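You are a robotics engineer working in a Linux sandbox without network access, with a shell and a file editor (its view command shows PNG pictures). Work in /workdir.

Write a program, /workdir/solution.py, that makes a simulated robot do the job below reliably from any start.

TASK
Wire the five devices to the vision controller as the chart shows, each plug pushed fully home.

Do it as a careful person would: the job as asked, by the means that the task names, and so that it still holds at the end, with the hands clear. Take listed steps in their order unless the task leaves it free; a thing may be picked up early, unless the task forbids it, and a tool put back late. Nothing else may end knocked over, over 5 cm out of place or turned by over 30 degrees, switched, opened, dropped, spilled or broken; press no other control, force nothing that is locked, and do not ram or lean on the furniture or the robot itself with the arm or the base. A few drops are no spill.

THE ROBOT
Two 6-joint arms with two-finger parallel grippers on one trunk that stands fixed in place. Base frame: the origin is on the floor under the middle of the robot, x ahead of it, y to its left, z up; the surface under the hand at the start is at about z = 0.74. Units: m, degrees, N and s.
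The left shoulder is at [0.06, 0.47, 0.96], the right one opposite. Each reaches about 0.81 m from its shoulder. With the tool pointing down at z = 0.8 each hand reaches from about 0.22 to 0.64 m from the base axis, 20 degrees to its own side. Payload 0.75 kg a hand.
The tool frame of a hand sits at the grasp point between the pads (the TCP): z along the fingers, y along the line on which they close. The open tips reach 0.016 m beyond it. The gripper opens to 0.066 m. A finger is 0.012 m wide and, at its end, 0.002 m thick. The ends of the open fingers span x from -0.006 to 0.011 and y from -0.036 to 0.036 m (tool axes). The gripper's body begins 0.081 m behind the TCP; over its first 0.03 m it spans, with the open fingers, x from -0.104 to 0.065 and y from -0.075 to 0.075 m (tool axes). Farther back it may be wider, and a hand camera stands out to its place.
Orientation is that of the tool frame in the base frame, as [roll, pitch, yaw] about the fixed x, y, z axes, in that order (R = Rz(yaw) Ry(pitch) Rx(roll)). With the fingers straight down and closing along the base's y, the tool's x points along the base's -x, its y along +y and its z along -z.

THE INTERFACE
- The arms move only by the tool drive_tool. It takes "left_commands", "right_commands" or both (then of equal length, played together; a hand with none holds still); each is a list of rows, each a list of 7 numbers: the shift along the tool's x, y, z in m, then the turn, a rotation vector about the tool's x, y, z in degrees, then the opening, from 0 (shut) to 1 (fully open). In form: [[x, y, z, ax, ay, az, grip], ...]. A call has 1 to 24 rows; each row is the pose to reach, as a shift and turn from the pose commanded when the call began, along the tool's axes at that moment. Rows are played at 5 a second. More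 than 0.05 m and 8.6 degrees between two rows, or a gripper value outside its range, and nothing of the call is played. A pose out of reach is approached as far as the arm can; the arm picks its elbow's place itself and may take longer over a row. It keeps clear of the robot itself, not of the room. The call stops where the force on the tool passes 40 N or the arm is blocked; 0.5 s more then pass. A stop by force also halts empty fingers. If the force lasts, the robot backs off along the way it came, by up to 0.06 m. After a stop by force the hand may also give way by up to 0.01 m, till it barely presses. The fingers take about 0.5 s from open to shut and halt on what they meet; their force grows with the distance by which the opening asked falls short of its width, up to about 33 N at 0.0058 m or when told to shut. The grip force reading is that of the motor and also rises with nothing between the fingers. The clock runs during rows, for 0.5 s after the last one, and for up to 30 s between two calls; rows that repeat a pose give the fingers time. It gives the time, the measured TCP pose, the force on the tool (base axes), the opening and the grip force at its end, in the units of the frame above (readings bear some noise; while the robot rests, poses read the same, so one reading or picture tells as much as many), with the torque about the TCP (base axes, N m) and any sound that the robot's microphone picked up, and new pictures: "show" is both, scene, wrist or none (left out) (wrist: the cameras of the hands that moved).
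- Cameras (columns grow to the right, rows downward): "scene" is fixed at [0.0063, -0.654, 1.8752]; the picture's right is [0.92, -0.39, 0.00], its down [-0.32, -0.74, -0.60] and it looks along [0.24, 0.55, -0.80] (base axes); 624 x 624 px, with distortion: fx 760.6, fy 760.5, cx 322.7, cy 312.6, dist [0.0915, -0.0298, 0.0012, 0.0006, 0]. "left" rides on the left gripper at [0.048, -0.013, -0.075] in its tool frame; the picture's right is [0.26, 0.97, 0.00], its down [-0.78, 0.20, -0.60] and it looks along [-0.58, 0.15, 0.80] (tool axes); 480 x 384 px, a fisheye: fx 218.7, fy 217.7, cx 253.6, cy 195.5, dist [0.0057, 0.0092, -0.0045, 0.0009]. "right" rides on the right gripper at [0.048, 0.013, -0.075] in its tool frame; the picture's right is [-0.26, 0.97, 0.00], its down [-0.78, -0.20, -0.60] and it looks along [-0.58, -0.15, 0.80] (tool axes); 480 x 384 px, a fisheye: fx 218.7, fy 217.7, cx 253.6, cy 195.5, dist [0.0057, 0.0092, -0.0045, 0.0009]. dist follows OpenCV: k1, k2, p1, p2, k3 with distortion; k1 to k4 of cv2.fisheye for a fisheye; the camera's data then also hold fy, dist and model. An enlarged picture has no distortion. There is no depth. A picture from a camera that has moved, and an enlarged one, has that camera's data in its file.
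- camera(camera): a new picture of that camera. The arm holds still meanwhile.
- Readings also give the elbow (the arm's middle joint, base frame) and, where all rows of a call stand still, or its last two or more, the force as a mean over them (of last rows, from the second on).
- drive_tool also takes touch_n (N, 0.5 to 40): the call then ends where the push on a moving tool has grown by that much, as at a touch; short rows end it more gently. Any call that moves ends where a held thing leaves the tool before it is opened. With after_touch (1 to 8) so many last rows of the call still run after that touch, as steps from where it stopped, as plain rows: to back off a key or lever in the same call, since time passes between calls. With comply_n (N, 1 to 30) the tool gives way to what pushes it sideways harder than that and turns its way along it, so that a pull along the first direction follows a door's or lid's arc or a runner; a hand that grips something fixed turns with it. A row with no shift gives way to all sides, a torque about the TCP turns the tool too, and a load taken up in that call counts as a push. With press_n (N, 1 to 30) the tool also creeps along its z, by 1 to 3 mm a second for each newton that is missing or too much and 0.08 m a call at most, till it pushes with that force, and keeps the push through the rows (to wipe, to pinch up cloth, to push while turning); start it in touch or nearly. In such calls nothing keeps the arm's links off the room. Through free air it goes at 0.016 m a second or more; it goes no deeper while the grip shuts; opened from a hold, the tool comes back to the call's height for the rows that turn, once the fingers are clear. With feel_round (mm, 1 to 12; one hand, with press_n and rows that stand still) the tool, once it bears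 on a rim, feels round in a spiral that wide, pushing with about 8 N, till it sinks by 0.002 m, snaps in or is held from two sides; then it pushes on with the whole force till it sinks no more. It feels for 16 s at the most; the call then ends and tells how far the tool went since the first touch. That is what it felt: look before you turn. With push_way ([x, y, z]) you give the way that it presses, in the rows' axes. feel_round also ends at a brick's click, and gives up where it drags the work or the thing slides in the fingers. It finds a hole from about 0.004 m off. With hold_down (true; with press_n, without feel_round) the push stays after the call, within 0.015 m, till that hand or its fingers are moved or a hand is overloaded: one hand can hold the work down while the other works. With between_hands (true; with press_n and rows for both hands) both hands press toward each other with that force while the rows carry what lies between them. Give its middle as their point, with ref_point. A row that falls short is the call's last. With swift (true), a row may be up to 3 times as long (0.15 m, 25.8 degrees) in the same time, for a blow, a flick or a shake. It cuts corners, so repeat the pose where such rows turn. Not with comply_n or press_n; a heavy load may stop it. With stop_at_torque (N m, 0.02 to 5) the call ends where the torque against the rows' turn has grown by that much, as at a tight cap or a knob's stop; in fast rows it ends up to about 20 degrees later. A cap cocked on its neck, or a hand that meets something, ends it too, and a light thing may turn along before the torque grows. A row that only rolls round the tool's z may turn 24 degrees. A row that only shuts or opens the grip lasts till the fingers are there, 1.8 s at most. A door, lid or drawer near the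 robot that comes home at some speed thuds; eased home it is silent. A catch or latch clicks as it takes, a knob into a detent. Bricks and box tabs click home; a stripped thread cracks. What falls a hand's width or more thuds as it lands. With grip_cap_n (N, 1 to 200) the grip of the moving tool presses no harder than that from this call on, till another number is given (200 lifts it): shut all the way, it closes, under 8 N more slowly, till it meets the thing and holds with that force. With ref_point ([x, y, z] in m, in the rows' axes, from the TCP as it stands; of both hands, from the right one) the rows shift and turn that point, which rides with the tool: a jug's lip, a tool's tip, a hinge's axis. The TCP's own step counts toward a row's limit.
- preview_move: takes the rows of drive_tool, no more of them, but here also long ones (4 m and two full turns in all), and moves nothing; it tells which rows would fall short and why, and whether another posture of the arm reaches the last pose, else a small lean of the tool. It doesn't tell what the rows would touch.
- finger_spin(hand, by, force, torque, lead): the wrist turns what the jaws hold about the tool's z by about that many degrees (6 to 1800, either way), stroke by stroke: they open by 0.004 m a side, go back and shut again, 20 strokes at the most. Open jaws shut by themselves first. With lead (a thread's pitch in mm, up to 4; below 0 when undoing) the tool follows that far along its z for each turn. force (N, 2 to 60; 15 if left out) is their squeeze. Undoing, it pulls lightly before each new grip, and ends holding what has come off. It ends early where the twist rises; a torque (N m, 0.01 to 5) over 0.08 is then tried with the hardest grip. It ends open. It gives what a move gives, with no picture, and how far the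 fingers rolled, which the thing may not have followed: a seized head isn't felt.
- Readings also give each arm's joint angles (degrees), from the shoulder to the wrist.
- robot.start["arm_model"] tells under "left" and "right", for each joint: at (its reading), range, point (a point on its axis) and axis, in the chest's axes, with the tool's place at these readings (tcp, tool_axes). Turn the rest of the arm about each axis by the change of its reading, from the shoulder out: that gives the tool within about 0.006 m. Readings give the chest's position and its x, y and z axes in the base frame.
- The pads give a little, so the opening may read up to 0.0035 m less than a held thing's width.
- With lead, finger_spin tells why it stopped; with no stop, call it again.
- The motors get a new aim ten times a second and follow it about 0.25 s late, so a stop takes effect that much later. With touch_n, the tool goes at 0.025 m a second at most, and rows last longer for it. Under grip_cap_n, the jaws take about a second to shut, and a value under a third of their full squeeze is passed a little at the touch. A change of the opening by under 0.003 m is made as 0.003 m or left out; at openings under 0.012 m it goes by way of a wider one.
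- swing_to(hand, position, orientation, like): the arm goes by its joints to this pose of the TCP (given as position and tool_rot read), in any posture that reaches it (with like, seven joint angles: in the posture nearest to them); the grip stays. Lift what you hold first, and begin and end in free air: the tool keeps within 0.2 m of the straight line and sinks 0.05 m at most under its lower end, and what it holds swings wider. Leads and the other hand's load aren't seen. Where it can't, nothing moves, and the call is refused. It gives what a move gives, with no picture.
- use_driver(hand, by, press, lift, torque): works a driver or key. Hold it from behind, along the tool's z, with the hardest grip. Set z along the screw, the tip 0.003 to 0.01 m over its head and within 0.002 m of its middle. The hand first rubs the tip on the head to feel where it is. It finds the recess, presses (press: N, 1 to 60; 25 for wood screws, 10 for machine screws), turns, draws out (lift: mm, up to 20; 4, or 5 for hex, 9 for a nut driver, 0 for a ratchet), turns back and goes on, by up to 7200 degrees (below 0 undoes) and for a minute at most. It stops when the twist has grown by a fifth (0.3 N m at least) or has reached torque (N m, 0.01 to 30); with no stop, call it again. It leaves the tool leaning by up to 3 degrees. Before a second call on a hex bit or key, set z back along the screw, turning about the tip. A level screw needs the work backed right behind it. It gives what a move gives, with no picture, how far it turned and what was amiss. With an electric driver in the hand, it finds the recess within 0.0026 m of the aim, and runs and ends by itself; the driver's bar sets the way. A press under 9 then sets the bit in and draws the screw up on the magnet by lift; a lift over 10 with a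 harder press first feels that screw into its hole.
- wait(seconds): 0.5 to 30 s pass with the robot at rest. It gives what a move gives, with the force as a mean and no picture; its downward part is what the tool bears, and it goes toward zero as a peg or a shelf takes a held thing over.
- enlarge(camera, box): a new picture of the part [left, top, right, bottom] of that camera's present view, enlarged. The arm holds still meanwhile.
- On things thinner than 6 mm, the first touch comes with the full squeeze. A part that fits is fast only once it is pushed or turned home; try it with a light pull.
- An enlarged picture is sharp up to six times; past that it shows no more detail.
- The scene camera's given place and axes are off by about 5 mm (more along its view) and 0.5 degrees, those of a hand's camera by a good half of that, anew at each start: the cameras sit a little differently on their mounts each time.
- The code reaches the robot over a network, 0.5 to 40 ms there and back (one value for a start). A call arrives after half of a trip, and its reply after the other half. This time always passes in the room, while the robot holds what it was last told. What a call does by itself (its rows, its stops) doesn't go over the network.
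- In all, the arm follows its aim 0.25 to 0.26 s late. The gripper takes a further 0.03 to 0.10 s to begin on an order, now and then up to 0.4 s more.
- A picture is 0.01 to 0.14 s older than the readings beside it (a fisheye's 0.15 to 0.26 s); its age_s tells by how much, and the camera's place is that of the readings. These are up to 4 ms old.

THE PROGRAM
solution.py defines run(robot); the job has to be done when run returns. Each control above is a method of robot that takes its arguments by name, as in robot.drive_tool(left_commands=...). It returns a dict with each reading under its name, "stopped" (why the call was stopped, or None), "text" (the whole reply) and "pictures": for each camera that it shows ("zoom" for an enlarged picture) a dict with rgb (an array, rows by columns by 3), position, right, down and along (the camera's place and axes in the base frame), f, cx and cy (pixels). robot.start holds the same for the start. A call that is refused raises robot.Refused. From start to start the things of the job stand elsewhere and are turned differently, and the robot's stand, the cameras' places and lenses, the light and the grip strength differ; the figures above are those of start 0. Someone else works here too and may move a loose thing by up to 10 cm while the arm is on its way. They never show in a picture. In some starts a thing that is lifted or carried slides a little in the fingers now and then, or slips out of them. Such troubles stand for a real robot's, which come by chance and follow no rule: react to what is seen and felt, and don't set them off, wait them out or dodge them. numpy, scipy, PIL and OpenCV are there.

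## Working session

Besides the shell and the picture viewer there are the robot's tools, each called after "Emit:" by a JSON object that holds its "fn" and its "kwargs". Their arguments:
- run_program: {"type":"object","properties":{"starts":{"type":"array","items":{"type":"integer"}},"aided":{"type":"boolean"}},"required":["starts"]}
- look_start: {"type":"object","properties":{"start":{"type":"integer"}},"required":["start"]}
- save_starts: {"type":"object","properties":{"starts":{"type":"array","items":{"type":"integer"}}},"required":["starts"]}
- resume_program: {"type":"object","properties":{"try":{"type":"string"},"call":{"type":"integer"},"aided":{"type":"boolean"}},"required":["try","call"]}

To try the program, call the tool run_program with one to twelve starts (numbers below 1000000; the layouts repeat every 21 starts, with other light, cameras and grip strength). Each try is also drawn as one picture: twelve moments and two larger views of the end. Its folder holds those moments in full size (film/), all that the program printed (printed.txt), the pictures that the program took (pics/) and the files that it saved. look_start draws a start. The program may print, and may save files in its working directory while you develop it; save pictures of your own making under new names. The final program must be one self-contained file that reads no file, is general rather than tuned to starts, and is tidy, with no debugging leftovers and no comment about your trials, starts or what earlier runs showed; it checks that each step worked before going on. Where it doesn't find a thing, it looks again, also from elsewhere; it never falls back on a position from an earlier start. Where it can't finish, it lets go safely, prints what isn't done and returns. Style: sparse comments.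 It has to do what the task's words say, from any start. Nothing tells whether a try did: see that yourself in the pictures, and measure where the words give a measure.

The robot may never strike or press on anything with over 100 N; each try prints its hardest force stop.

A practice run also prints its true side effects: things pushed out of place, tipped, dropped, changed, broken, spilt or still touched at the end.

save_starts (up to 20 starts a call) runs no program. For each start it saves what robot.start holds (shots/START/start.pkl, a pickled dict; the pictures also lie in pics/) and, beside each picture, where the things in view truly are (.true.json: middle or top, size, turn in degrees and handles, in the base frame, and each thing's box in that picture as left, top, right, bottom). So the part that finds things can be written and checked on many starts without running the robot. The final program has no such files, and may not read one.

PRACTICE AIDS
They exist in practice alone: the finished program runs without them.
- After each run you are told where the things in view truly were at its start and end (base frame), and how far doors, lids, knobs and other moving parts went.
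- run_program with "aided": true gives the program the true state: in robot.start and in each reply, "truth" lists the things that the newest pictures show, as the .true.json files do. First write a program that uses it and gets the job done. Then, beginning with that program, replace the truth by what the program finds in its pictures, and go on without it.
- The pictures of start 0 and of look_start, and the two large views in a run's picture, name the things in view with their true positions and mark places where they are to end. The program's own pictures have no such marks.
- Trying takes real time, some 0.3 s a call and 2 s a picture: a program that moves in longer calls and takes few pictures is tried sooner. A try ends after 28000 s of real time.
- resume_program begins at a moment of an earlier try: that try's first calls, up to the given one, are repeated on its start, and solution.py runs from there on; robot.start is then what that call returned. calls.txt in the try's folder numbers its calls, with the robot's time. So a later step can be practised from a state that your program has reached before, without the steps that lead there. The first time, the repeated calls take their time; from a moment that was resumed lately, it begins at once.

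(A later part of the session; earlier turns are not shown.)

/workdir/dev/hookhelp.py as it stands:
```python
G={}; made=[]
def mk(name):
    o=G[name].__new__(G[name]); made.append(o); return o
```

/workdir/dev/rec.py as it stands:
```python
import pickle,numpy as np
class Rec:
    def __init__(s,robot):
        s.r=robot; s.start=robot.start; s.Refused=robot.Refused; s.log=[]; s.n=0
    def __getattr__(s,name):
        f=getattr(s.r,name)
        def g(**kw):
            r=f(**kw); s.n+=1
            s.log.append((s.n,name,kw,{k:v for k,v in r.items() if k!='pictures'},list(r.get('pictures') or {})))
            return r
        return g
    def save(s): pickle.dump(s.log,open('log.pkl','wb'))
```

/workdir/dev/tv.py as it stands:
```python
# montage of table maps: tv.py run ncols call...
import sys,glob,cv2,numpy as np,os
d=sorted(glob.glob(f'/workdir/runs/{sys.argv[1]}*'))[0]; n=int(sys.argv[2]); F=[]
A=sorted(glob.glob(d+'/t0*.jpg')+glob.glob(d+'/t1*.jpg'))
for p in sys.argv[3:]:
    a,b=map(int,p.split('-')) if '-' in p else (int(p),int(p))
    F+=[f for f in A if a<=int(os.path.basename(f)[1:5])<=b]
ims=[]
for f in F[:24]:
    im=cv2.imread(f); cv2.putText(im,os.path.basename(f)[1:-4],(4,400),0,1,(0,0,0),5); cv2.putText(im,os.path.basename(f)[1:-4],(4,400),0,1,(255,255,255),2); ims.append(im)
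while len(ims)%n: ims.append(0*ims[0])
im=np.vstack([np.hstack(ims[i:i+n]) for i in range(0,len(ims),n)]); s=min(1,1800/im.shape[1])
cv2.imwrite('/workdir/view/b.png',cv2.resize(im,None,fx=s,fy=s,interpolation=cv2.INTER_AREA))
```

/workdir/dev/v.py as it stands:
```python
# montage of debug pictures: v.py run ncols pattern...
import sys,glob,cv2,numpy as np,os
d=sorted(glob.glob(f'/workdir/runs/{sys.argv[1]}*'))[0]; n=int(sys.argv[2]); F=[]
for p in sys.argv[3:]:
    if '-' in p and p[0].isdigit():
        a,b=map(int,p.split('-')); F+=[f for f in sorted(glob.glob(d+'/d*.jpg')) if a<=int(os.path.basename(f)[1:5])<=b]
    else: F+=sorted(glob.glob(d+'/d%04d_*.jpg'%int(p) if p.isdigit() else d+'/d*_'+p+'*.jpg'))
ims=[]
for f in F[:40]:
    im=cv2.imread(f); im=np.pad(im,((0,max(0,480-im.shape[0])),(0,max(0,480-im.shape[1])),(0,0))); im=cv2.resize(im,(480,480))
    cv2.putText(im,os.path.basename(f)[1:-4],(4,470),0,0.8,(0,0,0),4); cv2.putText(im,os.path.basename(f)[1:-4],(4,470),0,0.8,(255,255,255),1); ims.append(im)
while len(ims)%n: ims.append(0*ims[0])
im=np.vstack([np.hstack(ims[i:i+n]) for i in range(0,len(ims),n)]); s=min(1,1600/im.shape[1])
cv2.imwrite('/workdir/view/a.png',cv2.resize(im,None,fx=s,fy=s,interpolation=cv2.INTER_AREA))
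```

View /workdir/view/b.png

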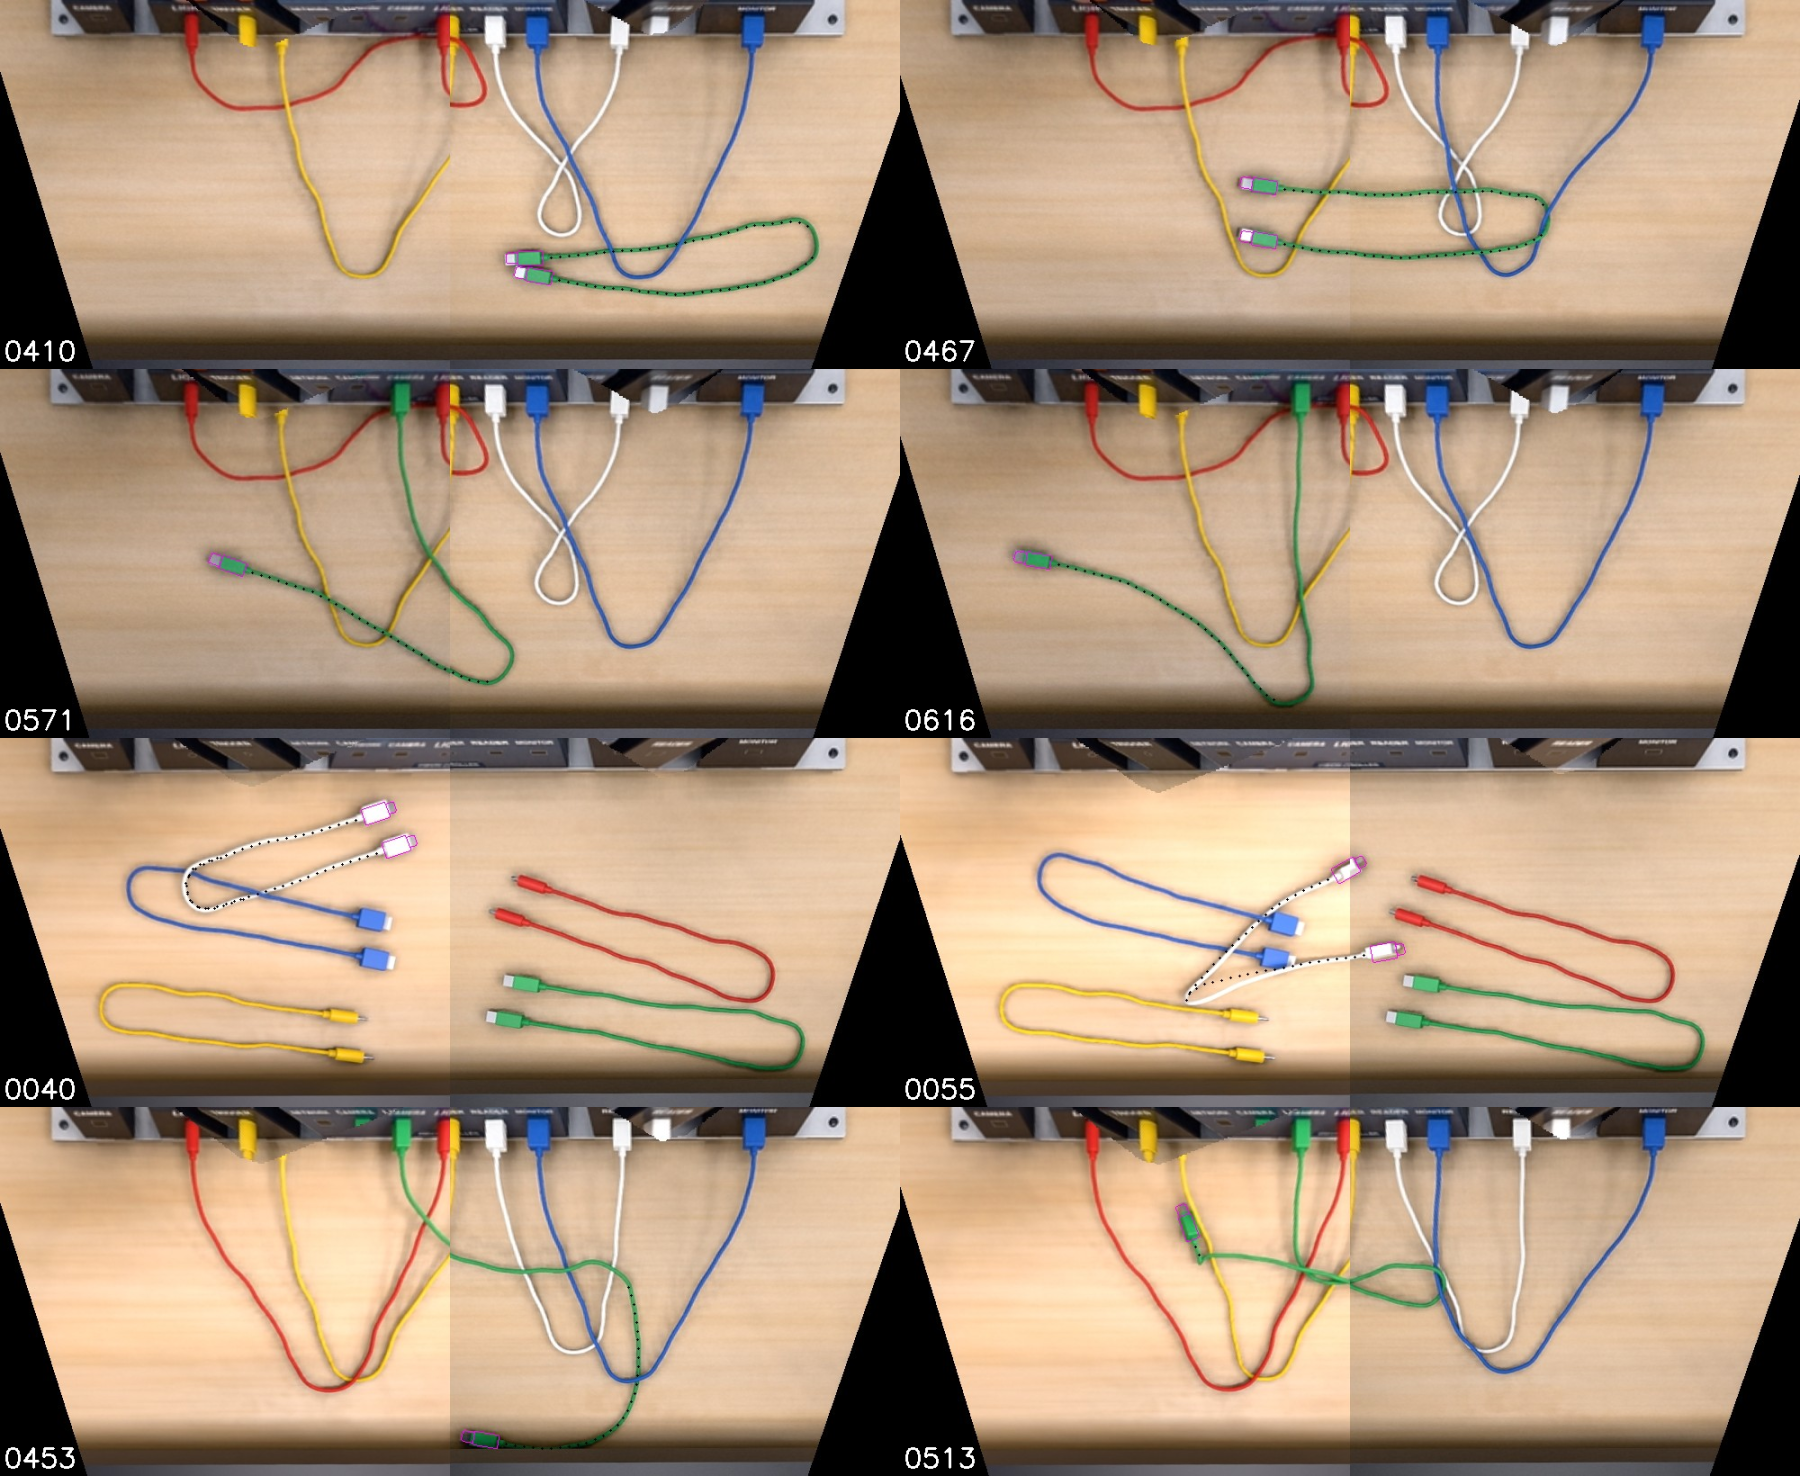

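View /workdir/view/a.png

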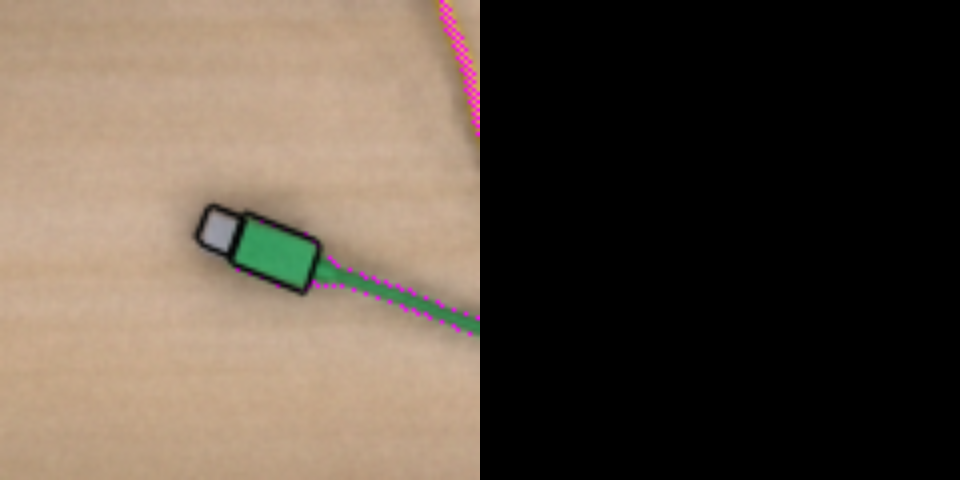

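```bash
cd /workdir && grep -h -B4 -A3 "STOP" runs/017_start1/log.txt runs/017_start0/log.txt runs/017_start8/log.txt | grep -v -E "option|CHECK|hindr" | cut -c1-260; python3 dev/tv.py 017_start1 2 437 456; grep -h -E " gap [0-9]+ 0\.[0-5]" runs/017_start*/log.txt;  python3 dev/v.py 017_start0 4 495-503 634-640; cp view/a.png view/c.png; python3 dev/v.py 017_start5 4 90-93 176-179 281-284 563-567; python3 - <<'E'
import cv2,numpy as np
a=cv2.imread('/workdir/view/a.png');b=cv2.imread('/workdir/view/c.png');cv2.imwrite('/workdir/view/a.png',np.vstack([b[:400],a[:400]]))
E
```

```text
439 inspect green 1 [206.2 -89.4 744.4 -0.3 -0.3 86.5] [0.5 -0.2 -2.6 -0.3 -0.3 -3.5]
441 close 1 [205.3 -89.1 744.5 -0.6 -0.2 86.5]
442 down [1.1 0.5 1.0] [-3.1 -3.8 2.9]
443 STOP right stopped in row 1 (right hand): the force on the tool passed its limit at 40 N (the readings are from after the stop); the commanded pose is now the measured one []
443 grip 5.7
443 ROLLED
--
225 push 6 [9.0 -3.1 0.3 0.9 0.6 -0.5] [-23.6 -2.7 -0.2]
226 relax [9.0 -2.0 0.3] [-8.5 10.1 -0.7]
229 gap 6 0.958 [-0.3 -0.5 0.1 0.8 0.7 1.4]
232 STOP right stopped in row 4 (right hand): the force on the tool passed its limit at 40 N (the readings are from after the stop); the commanded pose is now the measured one []
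238 ends blue 0.89 (True, '[289.8 172.0 -160.0]', 51)
238 MOVE blue left 2.29 [289.8 172.0 -160.0] (0.016, 0.0) [20.0 0.0] to [315.0 -90.0 746.0 0.0 0.0 -75.5]
--
403 cord 0.917 [0.0 1.5 -2.0 0.0 0.0 0.0]
405 down [1.4 0.1 3.4] [-4.3 -11.5 13.5]
406 grip 2.6
407 STOP right stopped in row 4 (right hand): the held thing left the tool; the commanded pose is now the measured one []
411 lay [273.8 9.4 758.2 148.4 17.2 -104.0] 0
417 ends green 0.62 (True, '[173.6 99.0 100.0]', 60)
--
681 MOVE green left 11.3 [205.5 185.6 -173.0] cord 0.015 [30.0 0.0] to [282.3 158.6 742.3 0.0 0.0 -145.4]
688 cord 0.884 [0.0 -2.5 -5.0 0.0 0.0 0.0]
690 down [-2.2 0.8 4.7] [-4.9 9.0 21.8]
691 STOP left stopped in row 1 (left hand): the force on the tool passed its limit at 40 N (the readings are from after the stop); the commanded pose is now the measured one []
691 grip 8.4
705 ends green 0.86 0.38 (True, '[405.4 172.1 -80.0]', 51) (True, '[406.4 220.0 80.0]', 2)
501 gap 5 0.148 [-0.6 0.6 -0.1 -0.1 -0.1 -1.2]
632 gap 0 0.436 [5.2 0.2 0.1 0.7 0.2 -1.2]
731 gap 0 0.455 [5.6 0.5 0.0 0.0 -0.1 -1.9]
92 gap 0 0.518 [3.5 -0.5 0.2 0.6 0.5 1.4]
178 gap 0 0.577 [3.0 0.8 0.2 -0.0 0.4 -1.5]
283 gap 0 0.517 [4.8 0.1 0.2 1.1 0.7 0.8]
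567 gap 0 0.588 [4.0 0.6 0.2 -0.8 1.1 -2.2]
287 gap 0 0.443 [3.9 0.0 0.2 -0.1 0.8 -0.5]
```

View /workdir/view/a.png

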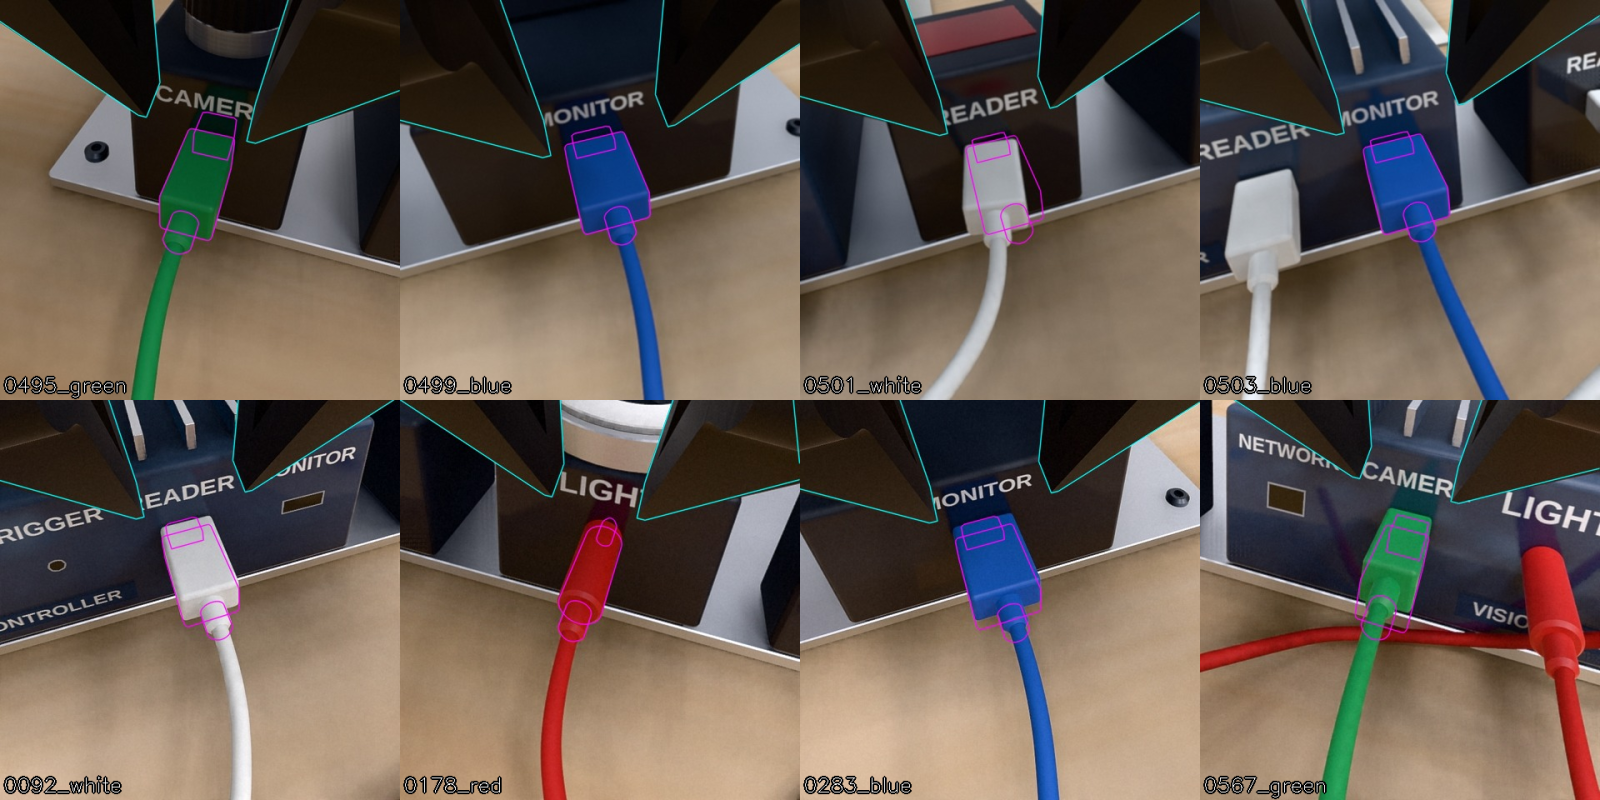

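```bash
cd /workdir; ls; wc -l src/*.py dev/*.py | tail -60; cat build.py; cat dev/hook.py; cat dev/full.py
```

```text
build.py
dev
pics
runs
shots
solution.py
src
start0
view
   290 src/70_plugging.py
   325 src/80_job.py
    45 dev/armfit.py
    51 dev/armfit2.py
    89 dev/ba1.py
    62 dev/ba2.py
    42 dev/ba3.py
    44 dev/base.py
    15 dev/brief.py
    36 dev/cam.py
    33 dev/e1.py
    43 dev/e2.py
    35 dev/e3.py
    24 dev/e4.py
    40 dev/e5.py
    20 dev/e6.py
    86 dev/face.py
    30 dev/fitall.py
    19 dev/font.py
     8 dev/full.py
    68 dev/hook.py
     3 dev/hookhelp.py
    28 dev/kin.py
    20 dev/lagfit.py
    27 dev/lagfit2.py
    14 dev/m.py
    10 dev/mont.py
    14 dev/mont2.py
    17 dev/plot.py
    12 dev/rec.py
    15 dev/rect1.py
    30 dev/replay.py
    17 dev/rescale.py
  1746 dev/sol.py
    26 dev/stiff.py
    30 dev/stiff2.py
    14 dev/sweep.py
    13 dev/t1.py
     8 dev/t10.py
     6 dev/t11.py
    20 dev/t12.py
    11 dev/t13.py
     6 dev/t14.py
     9 dev/t15.py
     7 dev/t2.py
    36 dev/t3.py
     9 dev/t4.py
    14 dev/t5.py
     8 dev/t6.py
    13 dev/t7.py
    10 dev/t8.py
    13 dev/t9.py
    16 dev/tpl0.py
    13 dev/tv.py
    28 dev/util.py
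    14 dev/v.py
     9 dev/v4.py
    26 dev/vec.py
    41 dev/vec2.py
  4821 total
import glob,sys,re
parts=sorted(glob.glob('/workdir/src/[0-9]*.py'))
s=''.join(open(p).read() for p in parts)
hook=open('/workdir/dev/hook.py').read()
open('/workdir/dev/sol.py','w').write(s+hook)
if len(sys.argv)>1:
    if sys.argv[1]=='final':
        s=''.join(l for l in s.splitlines(True) if not l.rstrip().endswith('#D'))
    else:
        s+=hook+open(sys.argv[1]).read()
    open('/workdir/solution.py','w').write(s)


# ---- development hooks
import sys,os,pickle,time
sys.path.insert(0,'/workdir/dev')
from rec import Rec
np.set_printoptions(precision=2,suppress=True,linewidth=200)
U=np.repeat([1000,1/DEG],3)
REC=[None]
def ncall(): return REC[0].n if REC[0] else 0
def fmt(v):
    if isinstance(v,np.ndarray) and v.shape==(4,4): v=untwist(v)*U
    if isinstance(v,np.ndarray): return '['+' '.join('%.1f'%x for x in v.ravel())+']'
    return '%.3g'%v if isinstance(v,(float,np.floating)) else str(v)
def log(*a):
    if REC[0] is None: print(*map(fmt,a)); return
    with open('log.txt','a') as f: print('%d'%ncall(),*map(fmt,a),file=f)
def lie(P):
    return np.r_[P[:3,3]*1000,Rotation.from_matrix(P[:3,:3]).as_euler('xyz',degrees=True)]
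def show_table(job,views,ends):
    grid=table_grid((0.15,-0.5),(0.56,0.5),MM,CORD_Z); im=np.zeros(grid.shape,np.uint8)
    for v in views[::-1]:
        ok=(v.read(v.open,grid)>0.9)&((grid[...,1]*v.eye[1]>0)|(im.sum(-1)==0)); im[ok]=v.read(v.pic.rgb,grid)[ok]
    px=lambda X:np.int32((np.asarray(X)[...,:2]-[0.15,-0.5])*1000)
    for e in ends:
        for F in e.cord[::2]: cv2.circle(im,tuple(map(int,px(F[:3,3]))),1,(0,0,0),-1)
        if e.seen: cv2.polylines(im,[cv2.convexHull(px(place(e.plug,S))) for S in (e.kind.body,e.kind.pin)],True,(255,0,255),1)
        else: cv2.circle(im,tuple(map(int,px(e.plug[:3,3]))),8,(255,0,255),1)
    im=np.ascontiguousarray(im.transpose(1,0,2)[::-1,::-1,::-1])
    cv2.imwrite('t%04d.jpg'%ncall() if REC[0] else '/workdir/view/t.jpg',im,[1,90])
def keep(tag,arm,pic,kind,P):
    if REC[0] is None: return
    with open('k%04d_%s_%s.pkl'%(ncall(),tag,kind.colour),'wb') as f: Pk(f).dump((pic,arm.camera,arm.wood,arm.finger_covers(pic),P))
def show(tag,pic,*items,mask=None):
    if REC[0] is None: return
    im=pic.rgb.copy()
    if mask is not None: im[(mask>0.5)&(np.indices(mask.shape).sum(0)%4==0)]=(255,0,255)
    for k,(T,solids) in enumerate(items):
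        for S in solids:
            cv2.polylines(im,[np.int32(hull(pic,T,S)[1]*16)],True,[(255,0,255),(0,255,255),(255,255,0)][k%3],1,cv2.LINE_AA,4)
    cv2.imwrite('d%04d_%s.jpg'%(ncall(),tag),im[::-1,::-1,::-1],[1,92])
class Pk(pickle.Pickler):
    def persistent_id(s,o):
        if isinstance(o,Rec): return 'robot'
        if isinstance(o,Kind): return o.colour
        if o is CORD: return 'cord'
    def reducer_override(s,o):
        if type(o).__name__ in globals() and globals()[type(o).__name__] is type(o) and not isinstance(o,(Rec,Kind)) and hasattr(o,'__dict__') and type(o).__module__==__name__:
            d=o.__dict__
            if isinstance(o,Picture): d={**d,'gray':None}
            return mk,(type(o).__name__,),d
        return NotImplemented
import hookhelp
mk=hookhelp.mk; hookhelp.G=globals()
def checkpoint(obj,tag=''):
    if REC[0] is None: return
    with open('ck%04d.pkl'%ncall(),'wb') as f: Pk(f).dump(obj)
    log('CHECKPOINT',tag)
def restore(robot,path):
    class Up(pickle.Unpickler):
        def persistent_load(s,k): return robot if k=='robot' else CORD if k=='cord' else KINDS[k]
    hookhelp.made.clear(); o=Up(open(path,'rb')).load()
    for p in hookhelp.made:
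        if isinstance(p,Picture): p.gray=p.rgb.astype(np.float32).mean(2)
    if robot is not None: robot.n=int(path[-8:-4])
    return o
def record(robot):
    REC[0]=Rec(robot); return REC[0]


main=run
def run(robot):
    robot=record(robot); t=time.time()
    try: main(robot)
    finally:
        robot.save(); log('END real',time.time()-t,'cpu',time.process_time())
```

```bash
cd /workdir; cat src/00* src/10_geometry.py src/30_plugs.py 2>/dev/null
```

```text
import cv2
import numpy as np
from scipy.spatial.transform import Rotation

MM = 0.001
DEG = np.pi / 180
HANDS = ('left', 'right')
SIDE = {'left': 1.0, 'right': -1.0}
TABLE = 0.74


# ---------------------------------------------------------------- geometry

def frame(R=None, p=(0, 0, 0)):
    T = np.eye(4)
    if R is not None:
        T[:3, :3] = R
    T[:3, 3] = p
    return T


def shift(x=0.0, y=0.0, z=0.0):
    return frame(None, (x, y, z))


def turn(axis, angle):
    c, s = np.cos(angle), np.sin(angle)
    i, j = (axis + 1) % 3, (axis + 2) % 3
    T = np.eye(4)
    T[i, i], T[i, j], T[j, i], T[j, j] = c, -s, s, c
    return T


def inv(T):
    return frame(T[:3, :3].T, -T[:3, :3].T @ T[:3, 3])


def place(T, X):
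    return np.asarray(X, float) @ T[:3, :3].T + T[:3, 3]


def twist(d):
    return frame(cv2.Rodrigues(np.array(d[3:6], float))[0], d[:3])


def untwist(T):
    return np.r_[T[:3, 3], Rotation.from_matrix(T[:3, :3]).as_rotvec()]


def unit(v):
    return v / (np.linalg.norm(v, axis=-1, keepdims=True) + 1e-12)


def wrap(a):
    return (a + np.pi) % (2 * np.pi) - np.pi


def heading(T):
    return np.arctan2(T[1, 0], T[0, 0])


def spread(length, angle):
    """Information on a pose that is known to within these lengths and angles."""
    return np.diag(1 / np.r_[np.broadcast_to(length, 3), np.broadcast_to(angle, 3)] ** 2)


def adjoint(T):
    R = T[:3, :3]
    return np.block([[R, np.cross(T[:3, 3], R.T).T], [np.zeros((3, 3)), R]])


def level(P):
    return frame(None, P[:3, 3]) @ turn(2, heading(P))


def tool_axes(pitch, yaw=0.0, lean=0.0):
    """Fingers down, tipped by pitch toward the heading yaw and rolled by lean about it."""
    return turn(2, yaw) @ turn(0, lean) @ turn(1, np.pi - pitch)


# ---------------------------------------------------------------- kinematics

UPPER, BEND, FORE, REACH = np.hypot(0.3, 0.05955), np.arctan2(0.05955, 0.3), 0.3, 0.19975


def shoulder(hand):
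    return np.array([0.06, 0.47 * SIDE[hand], 0.96])


def links(hand, q):
    """Frames at the elbow, the wrist and the tool."""
    elbow = frame(None, shoulder(hand)) @ turn(2, q[0]) @ turn(1, q[1] + BEND) @ shift(z=UPPER)
    wrist = elbow @ turn(1, q[2] - BEND) @ shift(z=FORE) @ turn(2, q[3])
    return elbow, wrist, wrist @ turn(1, q[4]) @ turn(2, q[5]) @ shift(z=REACH)


def forward(hand, q):
    return links(hand, q)[2]


def joints(hand, T):
    w = T[:3, 3] - REACH * T[:3, 2] - shoulder(hand)
    d = np.linalg.norm(w)
    if not 0.1 < d < UPPER + FORE - 1e-4:
        return None
    waist, slope = np.arctan2(w[1], w[0]), np.arctan2(np.hypot(w[0], w[1]), w[2])
    upper = slope - np.arccos((UPPER ** 2 + d * d - FORE ** 2) / (2 * UPPER * d)) - BEND
    fore = slope + np.arccos((FORE ** 2 + d * d - UPPER ** 2) / (2 * FORE * d))
    M = (turn(2, waist) @ turn(1, fore)).T @ T
    return np.array([waist, upper, fore - upper, np.arctan2(M[1, 2], M[0, 2]),
                     np.arccos(np.clip(M[2, 2], -1, 1)), np.arctan2(M[2, 1], -M[2, 0])])


# ---------------------------------------------------------------- pictures

class Picture:
    def __init__(self, data):
        self.rgb = np.ascontiguousarray(data['rgb'])
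        self.gray = self.rgb.astype(np.float32).mean(2)
        self.f = np.array([data['f'], data.get('fy', data['f'])])
        self.c = np.array([data['cx'], data['cy']])
        self.fisheye = data.get('model') == 'fisheye'
        self.k = data.get('dist')
        u, _, v = np.linalg.svd(np.array([data['right'], data['down'], data['along']]).T)
        self.pose = frame(u @ v, data['position'])

    def stretch(self, t):
        k, t2 = self.k, t * t
        return 1 + t2 * (k[0] + t2 * (k[1] + t2 * (k[2] + t2 * k[3])))

    def project(self, X):
        if not self.fisheye:
            return X[..., :2] / np.maximum(X[..., 2:], 1e-4) * self.f + self.c
        r = np.hypot(X[..., :1], X[..., 1:2]) + 1e-12
        t = np.arctan2(r, X[..., 2:])
        return X[..., :2] * (t * self.stretch(t) / r) * self.f + self.c

    def rays(self, uv):
        v = (np.asarray(uv, float) - self.c) / self.f
        if not self.fisheye:
            return unit(np.concatenate([v, np.ones_like(v[..., :1])], -1))
        t = r = np.hypot(v[..., :1], v[..., 1:]) + 1e-12
        for _ in range(6):
            t = r / self.stretch(t)
        return np.concatenate([v / r * np.sin(t), np.cos(t)], -1)

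    def inside(self, uv, margin=2):
        return ((uv > margin) & (uv < np.array(self.gray.shape[::-1]) - 1 - margin)).all(-1)

    def sample(self, X, image=None):
        uv = self.project(X).astype(np.float32)
        return cv2.remap(self.gray if image is None else image, uv[..., 0], uv[..., 1], cv2.INTER_LINEAR)


# ---------------------------------------------------------------- plugs in pictures
# Plug frame: origin at the middle of the body's front, x along the nose, y across its width.

class Kind:
    def __init__(self, colour, device, width, height, length, nose, boot, round_body=False):
        self.colour, self.device, self.round = colour, device, round_body
        self.width, self.height, self.length = width * MM, height * MM, length * MM
        self.nose, self.boot = np.array(nose) * MM, np.array(boot) * MM
        self.tip, self.reach = self.nose[0], abs(DEVICES[device] - PORTS[device]) + 0.37
        self.middle = np.array([-self.length / 2, 0, 0])
        self.build()

    def build(self):
        L, r = self.length, self.width / 2
        if self.round:
            self.body = rings((0, r - 0.6 * MM), (-0.6 * MM, r), (-L + 0.9 * MM, r), (-L, r - 0.9 * MM))
            n, s = self.nose[0], self.nose[1] / 2
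            self.pin = rings((0, s), (n - 2 * MM, s), (n, s - 1.0 * MM))
        else:
            self.body = rounded_box(np.array([L, self.width, self.height]) / 2, 1.3 * MM) + self.middle
            n, half = self.nose[0], self.nose[1:] / 2
            self.pin = np.array([[x, a * (half[0] - c), b * (half[1] - c)] for x, c in ((0, 0), (n - 2 * MM, 0), (n, 1.2 * MM))
                                 for a in (-1, 1) for b in (-1, 1)])
        end, r = -L - self.boot[0], self.boot[1] / 2
        self.sleeve = rings((-L, r), (end + 1.2 * MM, r), (end, r - 1.2 * MM))
        self.stub = rings((end, 2.3 * MM), (end - 12 * MM, 2.3 * MM))


def rings(*sections):
    a = np.arange(32) * np.pi / 16
    return np.concatenate([np.c_[np.full(32, x), r * np.cos(a), r * np.sin(a)] for x, r in sections])


def rounded_box(half, radius):
    signs = np.array([[a, b, c] for a in (-1, 1) for b in (-1, 1) for c in (-1, 1)])
    ways = unit(np.array([[a, b, c] for a in range(3) for b in range(3) for c in range(3) if max(a, b, c) == 2], float))
    return (signs[:, None] * (half - radius + radius * ways)).reshape(-1, 3)


KINDS = {k.colour: k for k in (
    Kind('green', 'CAMERA', 15, 14, 28, (13, 11.7, 8), (8, 7.5)),
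    Kind('red', 'LIGHT', 13, 13, 30, (10, 5.5, 5.5), (8, 7.5), True),
    Kind('yellow', 'TRIGGER', 13, 13, 30, (14, 3.5, 3.5), (8, 7.5), True),
    Kind('white', 'READER', 18, 12, 28, (9, 12, 4.5), (8, 7.5)),
    Kind('blue', 'MONITOR', 21, 12, 28, (9, 14, 4.5), (8, 7.5)),
)}


class CORD:
    """A short piece of a lead's cord."""
    width = height = 4.6 * MM
    round = True
    body = rings((-0.004, width / 2), (0.004, width / 2))[::4]


def ramp(x, low, high):
    return np.clip((x - low) / (high - low), 0, 1)


def likeness(rgb, colour, wood):
    """How much each pixel looks like that colour, 0 to 1; wood is the table's colour in the same camera."""
    r, g, b = np.moveaxis(rgb.astype(np.float32), -1, 0)
    top = np.maximum(r, np.maximum(g, b))
    scale = top + 0.5 * wood[1]
    if colour == 'dark':
        return ramp(top / wood[0], 0.5, 0.3)
    if colour == 'white':
        warmth = (wood[0] - wood[2]) / (wood[0] + 0.5 * wood[1])
        return (ramp((r - b) / scale, 0.72 * warmth, 0.45 * warmth) * ramp((top - np.minimum(r, g)) / scale, 0.2, 0.14)
                * ramp(top / wood[1], 0.35, 0.55))
    if colour == 'red':
        return ramp((r - g - np.maximum(g - b, 0)) / scale, 0.1, 0.24)
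    if colour == 'yellow':
        return ramp((g - b - np.abs(r - g)) / scale, 0.1, 0.22)
    if colour == 'green':
        return ramp((g - np.maximum(r, b)) / scale, 0.02, 0.12)
    if colour == 'pale blue':
        return (ramp((b * 0.7 * wood[0] / wood[2] - r) / scale, 0.05, 0.16) * ramp((b - g) / scale, -0.03, 0.01)
                * ramp(top / wood[1], 0.35, 0.5))
    return ramp((b - r) / scale, 0.22, 0.34) * ramp((b - g) / scale, 0.03, 0.1)


def hull(pic, T, solid):
    X = place(T, solid)
    order = cv2.convexHull((X[:, :2] / np.maximum(X[:, 2:], 1e-3) * 1000).astype(np.float32), returnPoints=False)[:, 0]
    return solid[order], pic.project(X[order])


def covered(uv, polygon, margin):
    edge = np.roll(polygon, -1, 0) - polygon
    normal = unit(np.c_[edge[:, 1], -edge[:, 0]])
    return ((uv[:, None] - polygon) * normal).sum(-1).max(1) < margin


def silhouette(pic, T, solids, covers=(), spacing=6.0):
    """Points along the outline of convex solids, with their pixels and outward normals."""
    hulls = [hull(pic, T, s) for s in solids]
    points = []
    for i, (X, uv) in enumerate(hulls):
        edge = np.roll(uv, -1, 0) - uv
        along = np.r_[0, np.cumsum(np.linalg.norm(edge, axis=1) + 1e-9)]
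        at = np.linspace(0, along[-1], int(np.clip(along[-1] / spacing, 12, 300)), endpoint=False)
        k = np.searchsorted(along, at, 'right') - 1
        P = X[k] + ((at - along[k]) / np.diff(along)[k])[:, None] * (np.roll(X, -1, 0) - X)[k]
        pixel = pic.project(place(T, P))
        keep = pic.inside(pixel, 4)
        for polygon in [h[1] for j, h in enumerate(hulls) if j != i] + list(covers):
            keep &= ~covered(pixel, polygon, 2.0)
        points.append(np.c_[P, pixel, unit(np.c_[edge[k, 1], -edge[k, 0]]), np.full(len(k), i)][keep])
    points = np.concatenate(points)
    return points[:, :3], points[:, 3:5], points[:, 5:7], points[:, 7].astype(int)


def find_edges(pic, uv, normal, reach, like):
    """How far out along each normal the colour ends, and how clearly."""
    n, side = int(reach) + 5, np.c_[-normal[:, 1], normal[:, 0]]
    line = uv[:, None] + np.arange(-n, n + 1)[:, None] * normal[:, None]
    rgb = 0
    for s in (-1, 0, 1):
        at = (line + s * side[:, None]).astype(np.float32)
        rgb = rgb + cv2.remap(pic.rgb, at[..., 0], at[..., 1], cv2.INTER_LINEAR, borderMode=cv2.BORDER_REPLICATE) / np.float32(3)
    total = np.cumsum(like(rgb), 1)
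    k = np.arange(5, 2 * n - 4)
    step = (total[:, k - 1] - total[:, k - 5] - total[:, k + 4] + total[:, k]) / 4
    rows = np.arange(len(uv))
    best = (step - 0.2 * np.abs(k - n) / n).argmax(1)
    slope = np.linalg.norm(np.gradient(rgb, axis=1), axis=-1)
    near = k[best][:, None] + np.arange(-2, 3)
    peak = near[rows, slope[rows[:, None], near].argmax(1)]
    a, b, c = (slope[rows, peak + i] for i in (-1, 0, 1))
    return peak - n + np.clip(0.5 * (a - c) / np.minimum(a - 2 * b + c, -1e-6), -1, 1), step[rows, best]


def fit_outline(pic, guess, prior, outline, like, reaches):
    """Pose in the camera at which outline(T) lies on the picture's edges, its information and its share of hits."""
    d, info, share = np.zeros(6), np.zeros((6, 6)), 0.0
    for reach in reaches:
        X, uv, normal, _ = outline(guess @ twist(d))
        if len(X) < 8:
            return guess, np.zeros((6, 6)), 0.0
        offset, clear = find_edges(pic, uv, normal, reach, like)
        target, sigma = uv + offset[:, None] * normal, max(1.0, reach / 4)

        def error(d):
            return ((pic.project(place(guess @ twist(d), X)) - target) * normal).sum(1)

        for scale in (3 * sigma, 1.5 * sigma, sigma):
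            e = error(d)
            J = np.stack([error(d + k * 1e-6) - e for k in np.eye(6)], 1) / 1e-6
            w = ramp(clear, 0.15, 0.5) / (1 + (e / (2 * scale)) ** 2) ** 2 / (2.5 * sigma) ** 2
            info = J.T @ (J * w[:, None])
            d = d - np.linalg.solve(info + prior, J.T @ (w * e) + prior @ d)
        share = np.mean((np.abs(error(d)) < 2.0) & (clear > 0.3))
    return guess @ twist(d), info, share


def plug_outline(pic, kind, covers=()):
    return lambda T: silhouette(pic, T, [kind.body, kind.sleeve], [hull(pic, T, kind.stub)[1], *covers])


def table_grid(low, high, step, z):
    X, Y = np.meshgrid(np.arange(low[0], high[0], step), np.arange(low[1], high[1], step))
    return np.stack([X, Y, np.full_like(X, z)], -1)


def best_lie(like, grid, kind, eye, step=MM):
    """Scores of the plug's shape on a map of its colour, at the best place for each heading."""
    middle = grid[grid.shape[0] // 2, grid.shape[1] // 2]
    slant = (middle - eye)[:2] / (eye - middle)[2]
    n, lies = int(0.044 / step), []
    for yaw in np.arange(36) * 10 * DEG:
        def paint(*solids):
            image = np.zeros((2 * n + 1, 2 * n + 1), np.uint8)
            for solid in solids:
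                P = place(turn(2, yaw), solid - kind.middle)
                cv2.fillConvexPoly(image, cv2.convexHull(np.int32(((P[:, :2] + P[:, 2:] * slant) / step + n) * 16)), 1, shift=4)
            return image
        body, whole = paint(kind.body), paint(kind.body, kind.sleeve, kind.stub)
        tail = whole - body
        free = paint(kind.pin) if kind.colour == 'white' else 0 * body
        rim = cv2.dilate(paint(kind.body, kind.sleeve, kind.pin), np.ones((7, 7), np.uint8)) & ~cv2.dilate(whole | free, np.ones((3, 3), np.uint8)) & 1
        shape = 0.7 * body / body.sum() + 0.3 * tail / max(tail.sum(), 1) - 0.8 * rim / rim.sum()
        score = cv2.matchTemplate(like, shape.astype(np.float32), cv2.TM_CCORR)
        j, i = np.unravel_index(score.argmax(), score.shape)
        lies.append((float(score[j, i]), frame(None, grid[j + n, i + n]) @ turn(2, yaw) @ frame(None, -kind.middle)))
    return lies


def apart(A, B, kind):
    return np.linalg.norm(place(A, kind.middle)[:2] - place(B, kind.middle)[:2])
```

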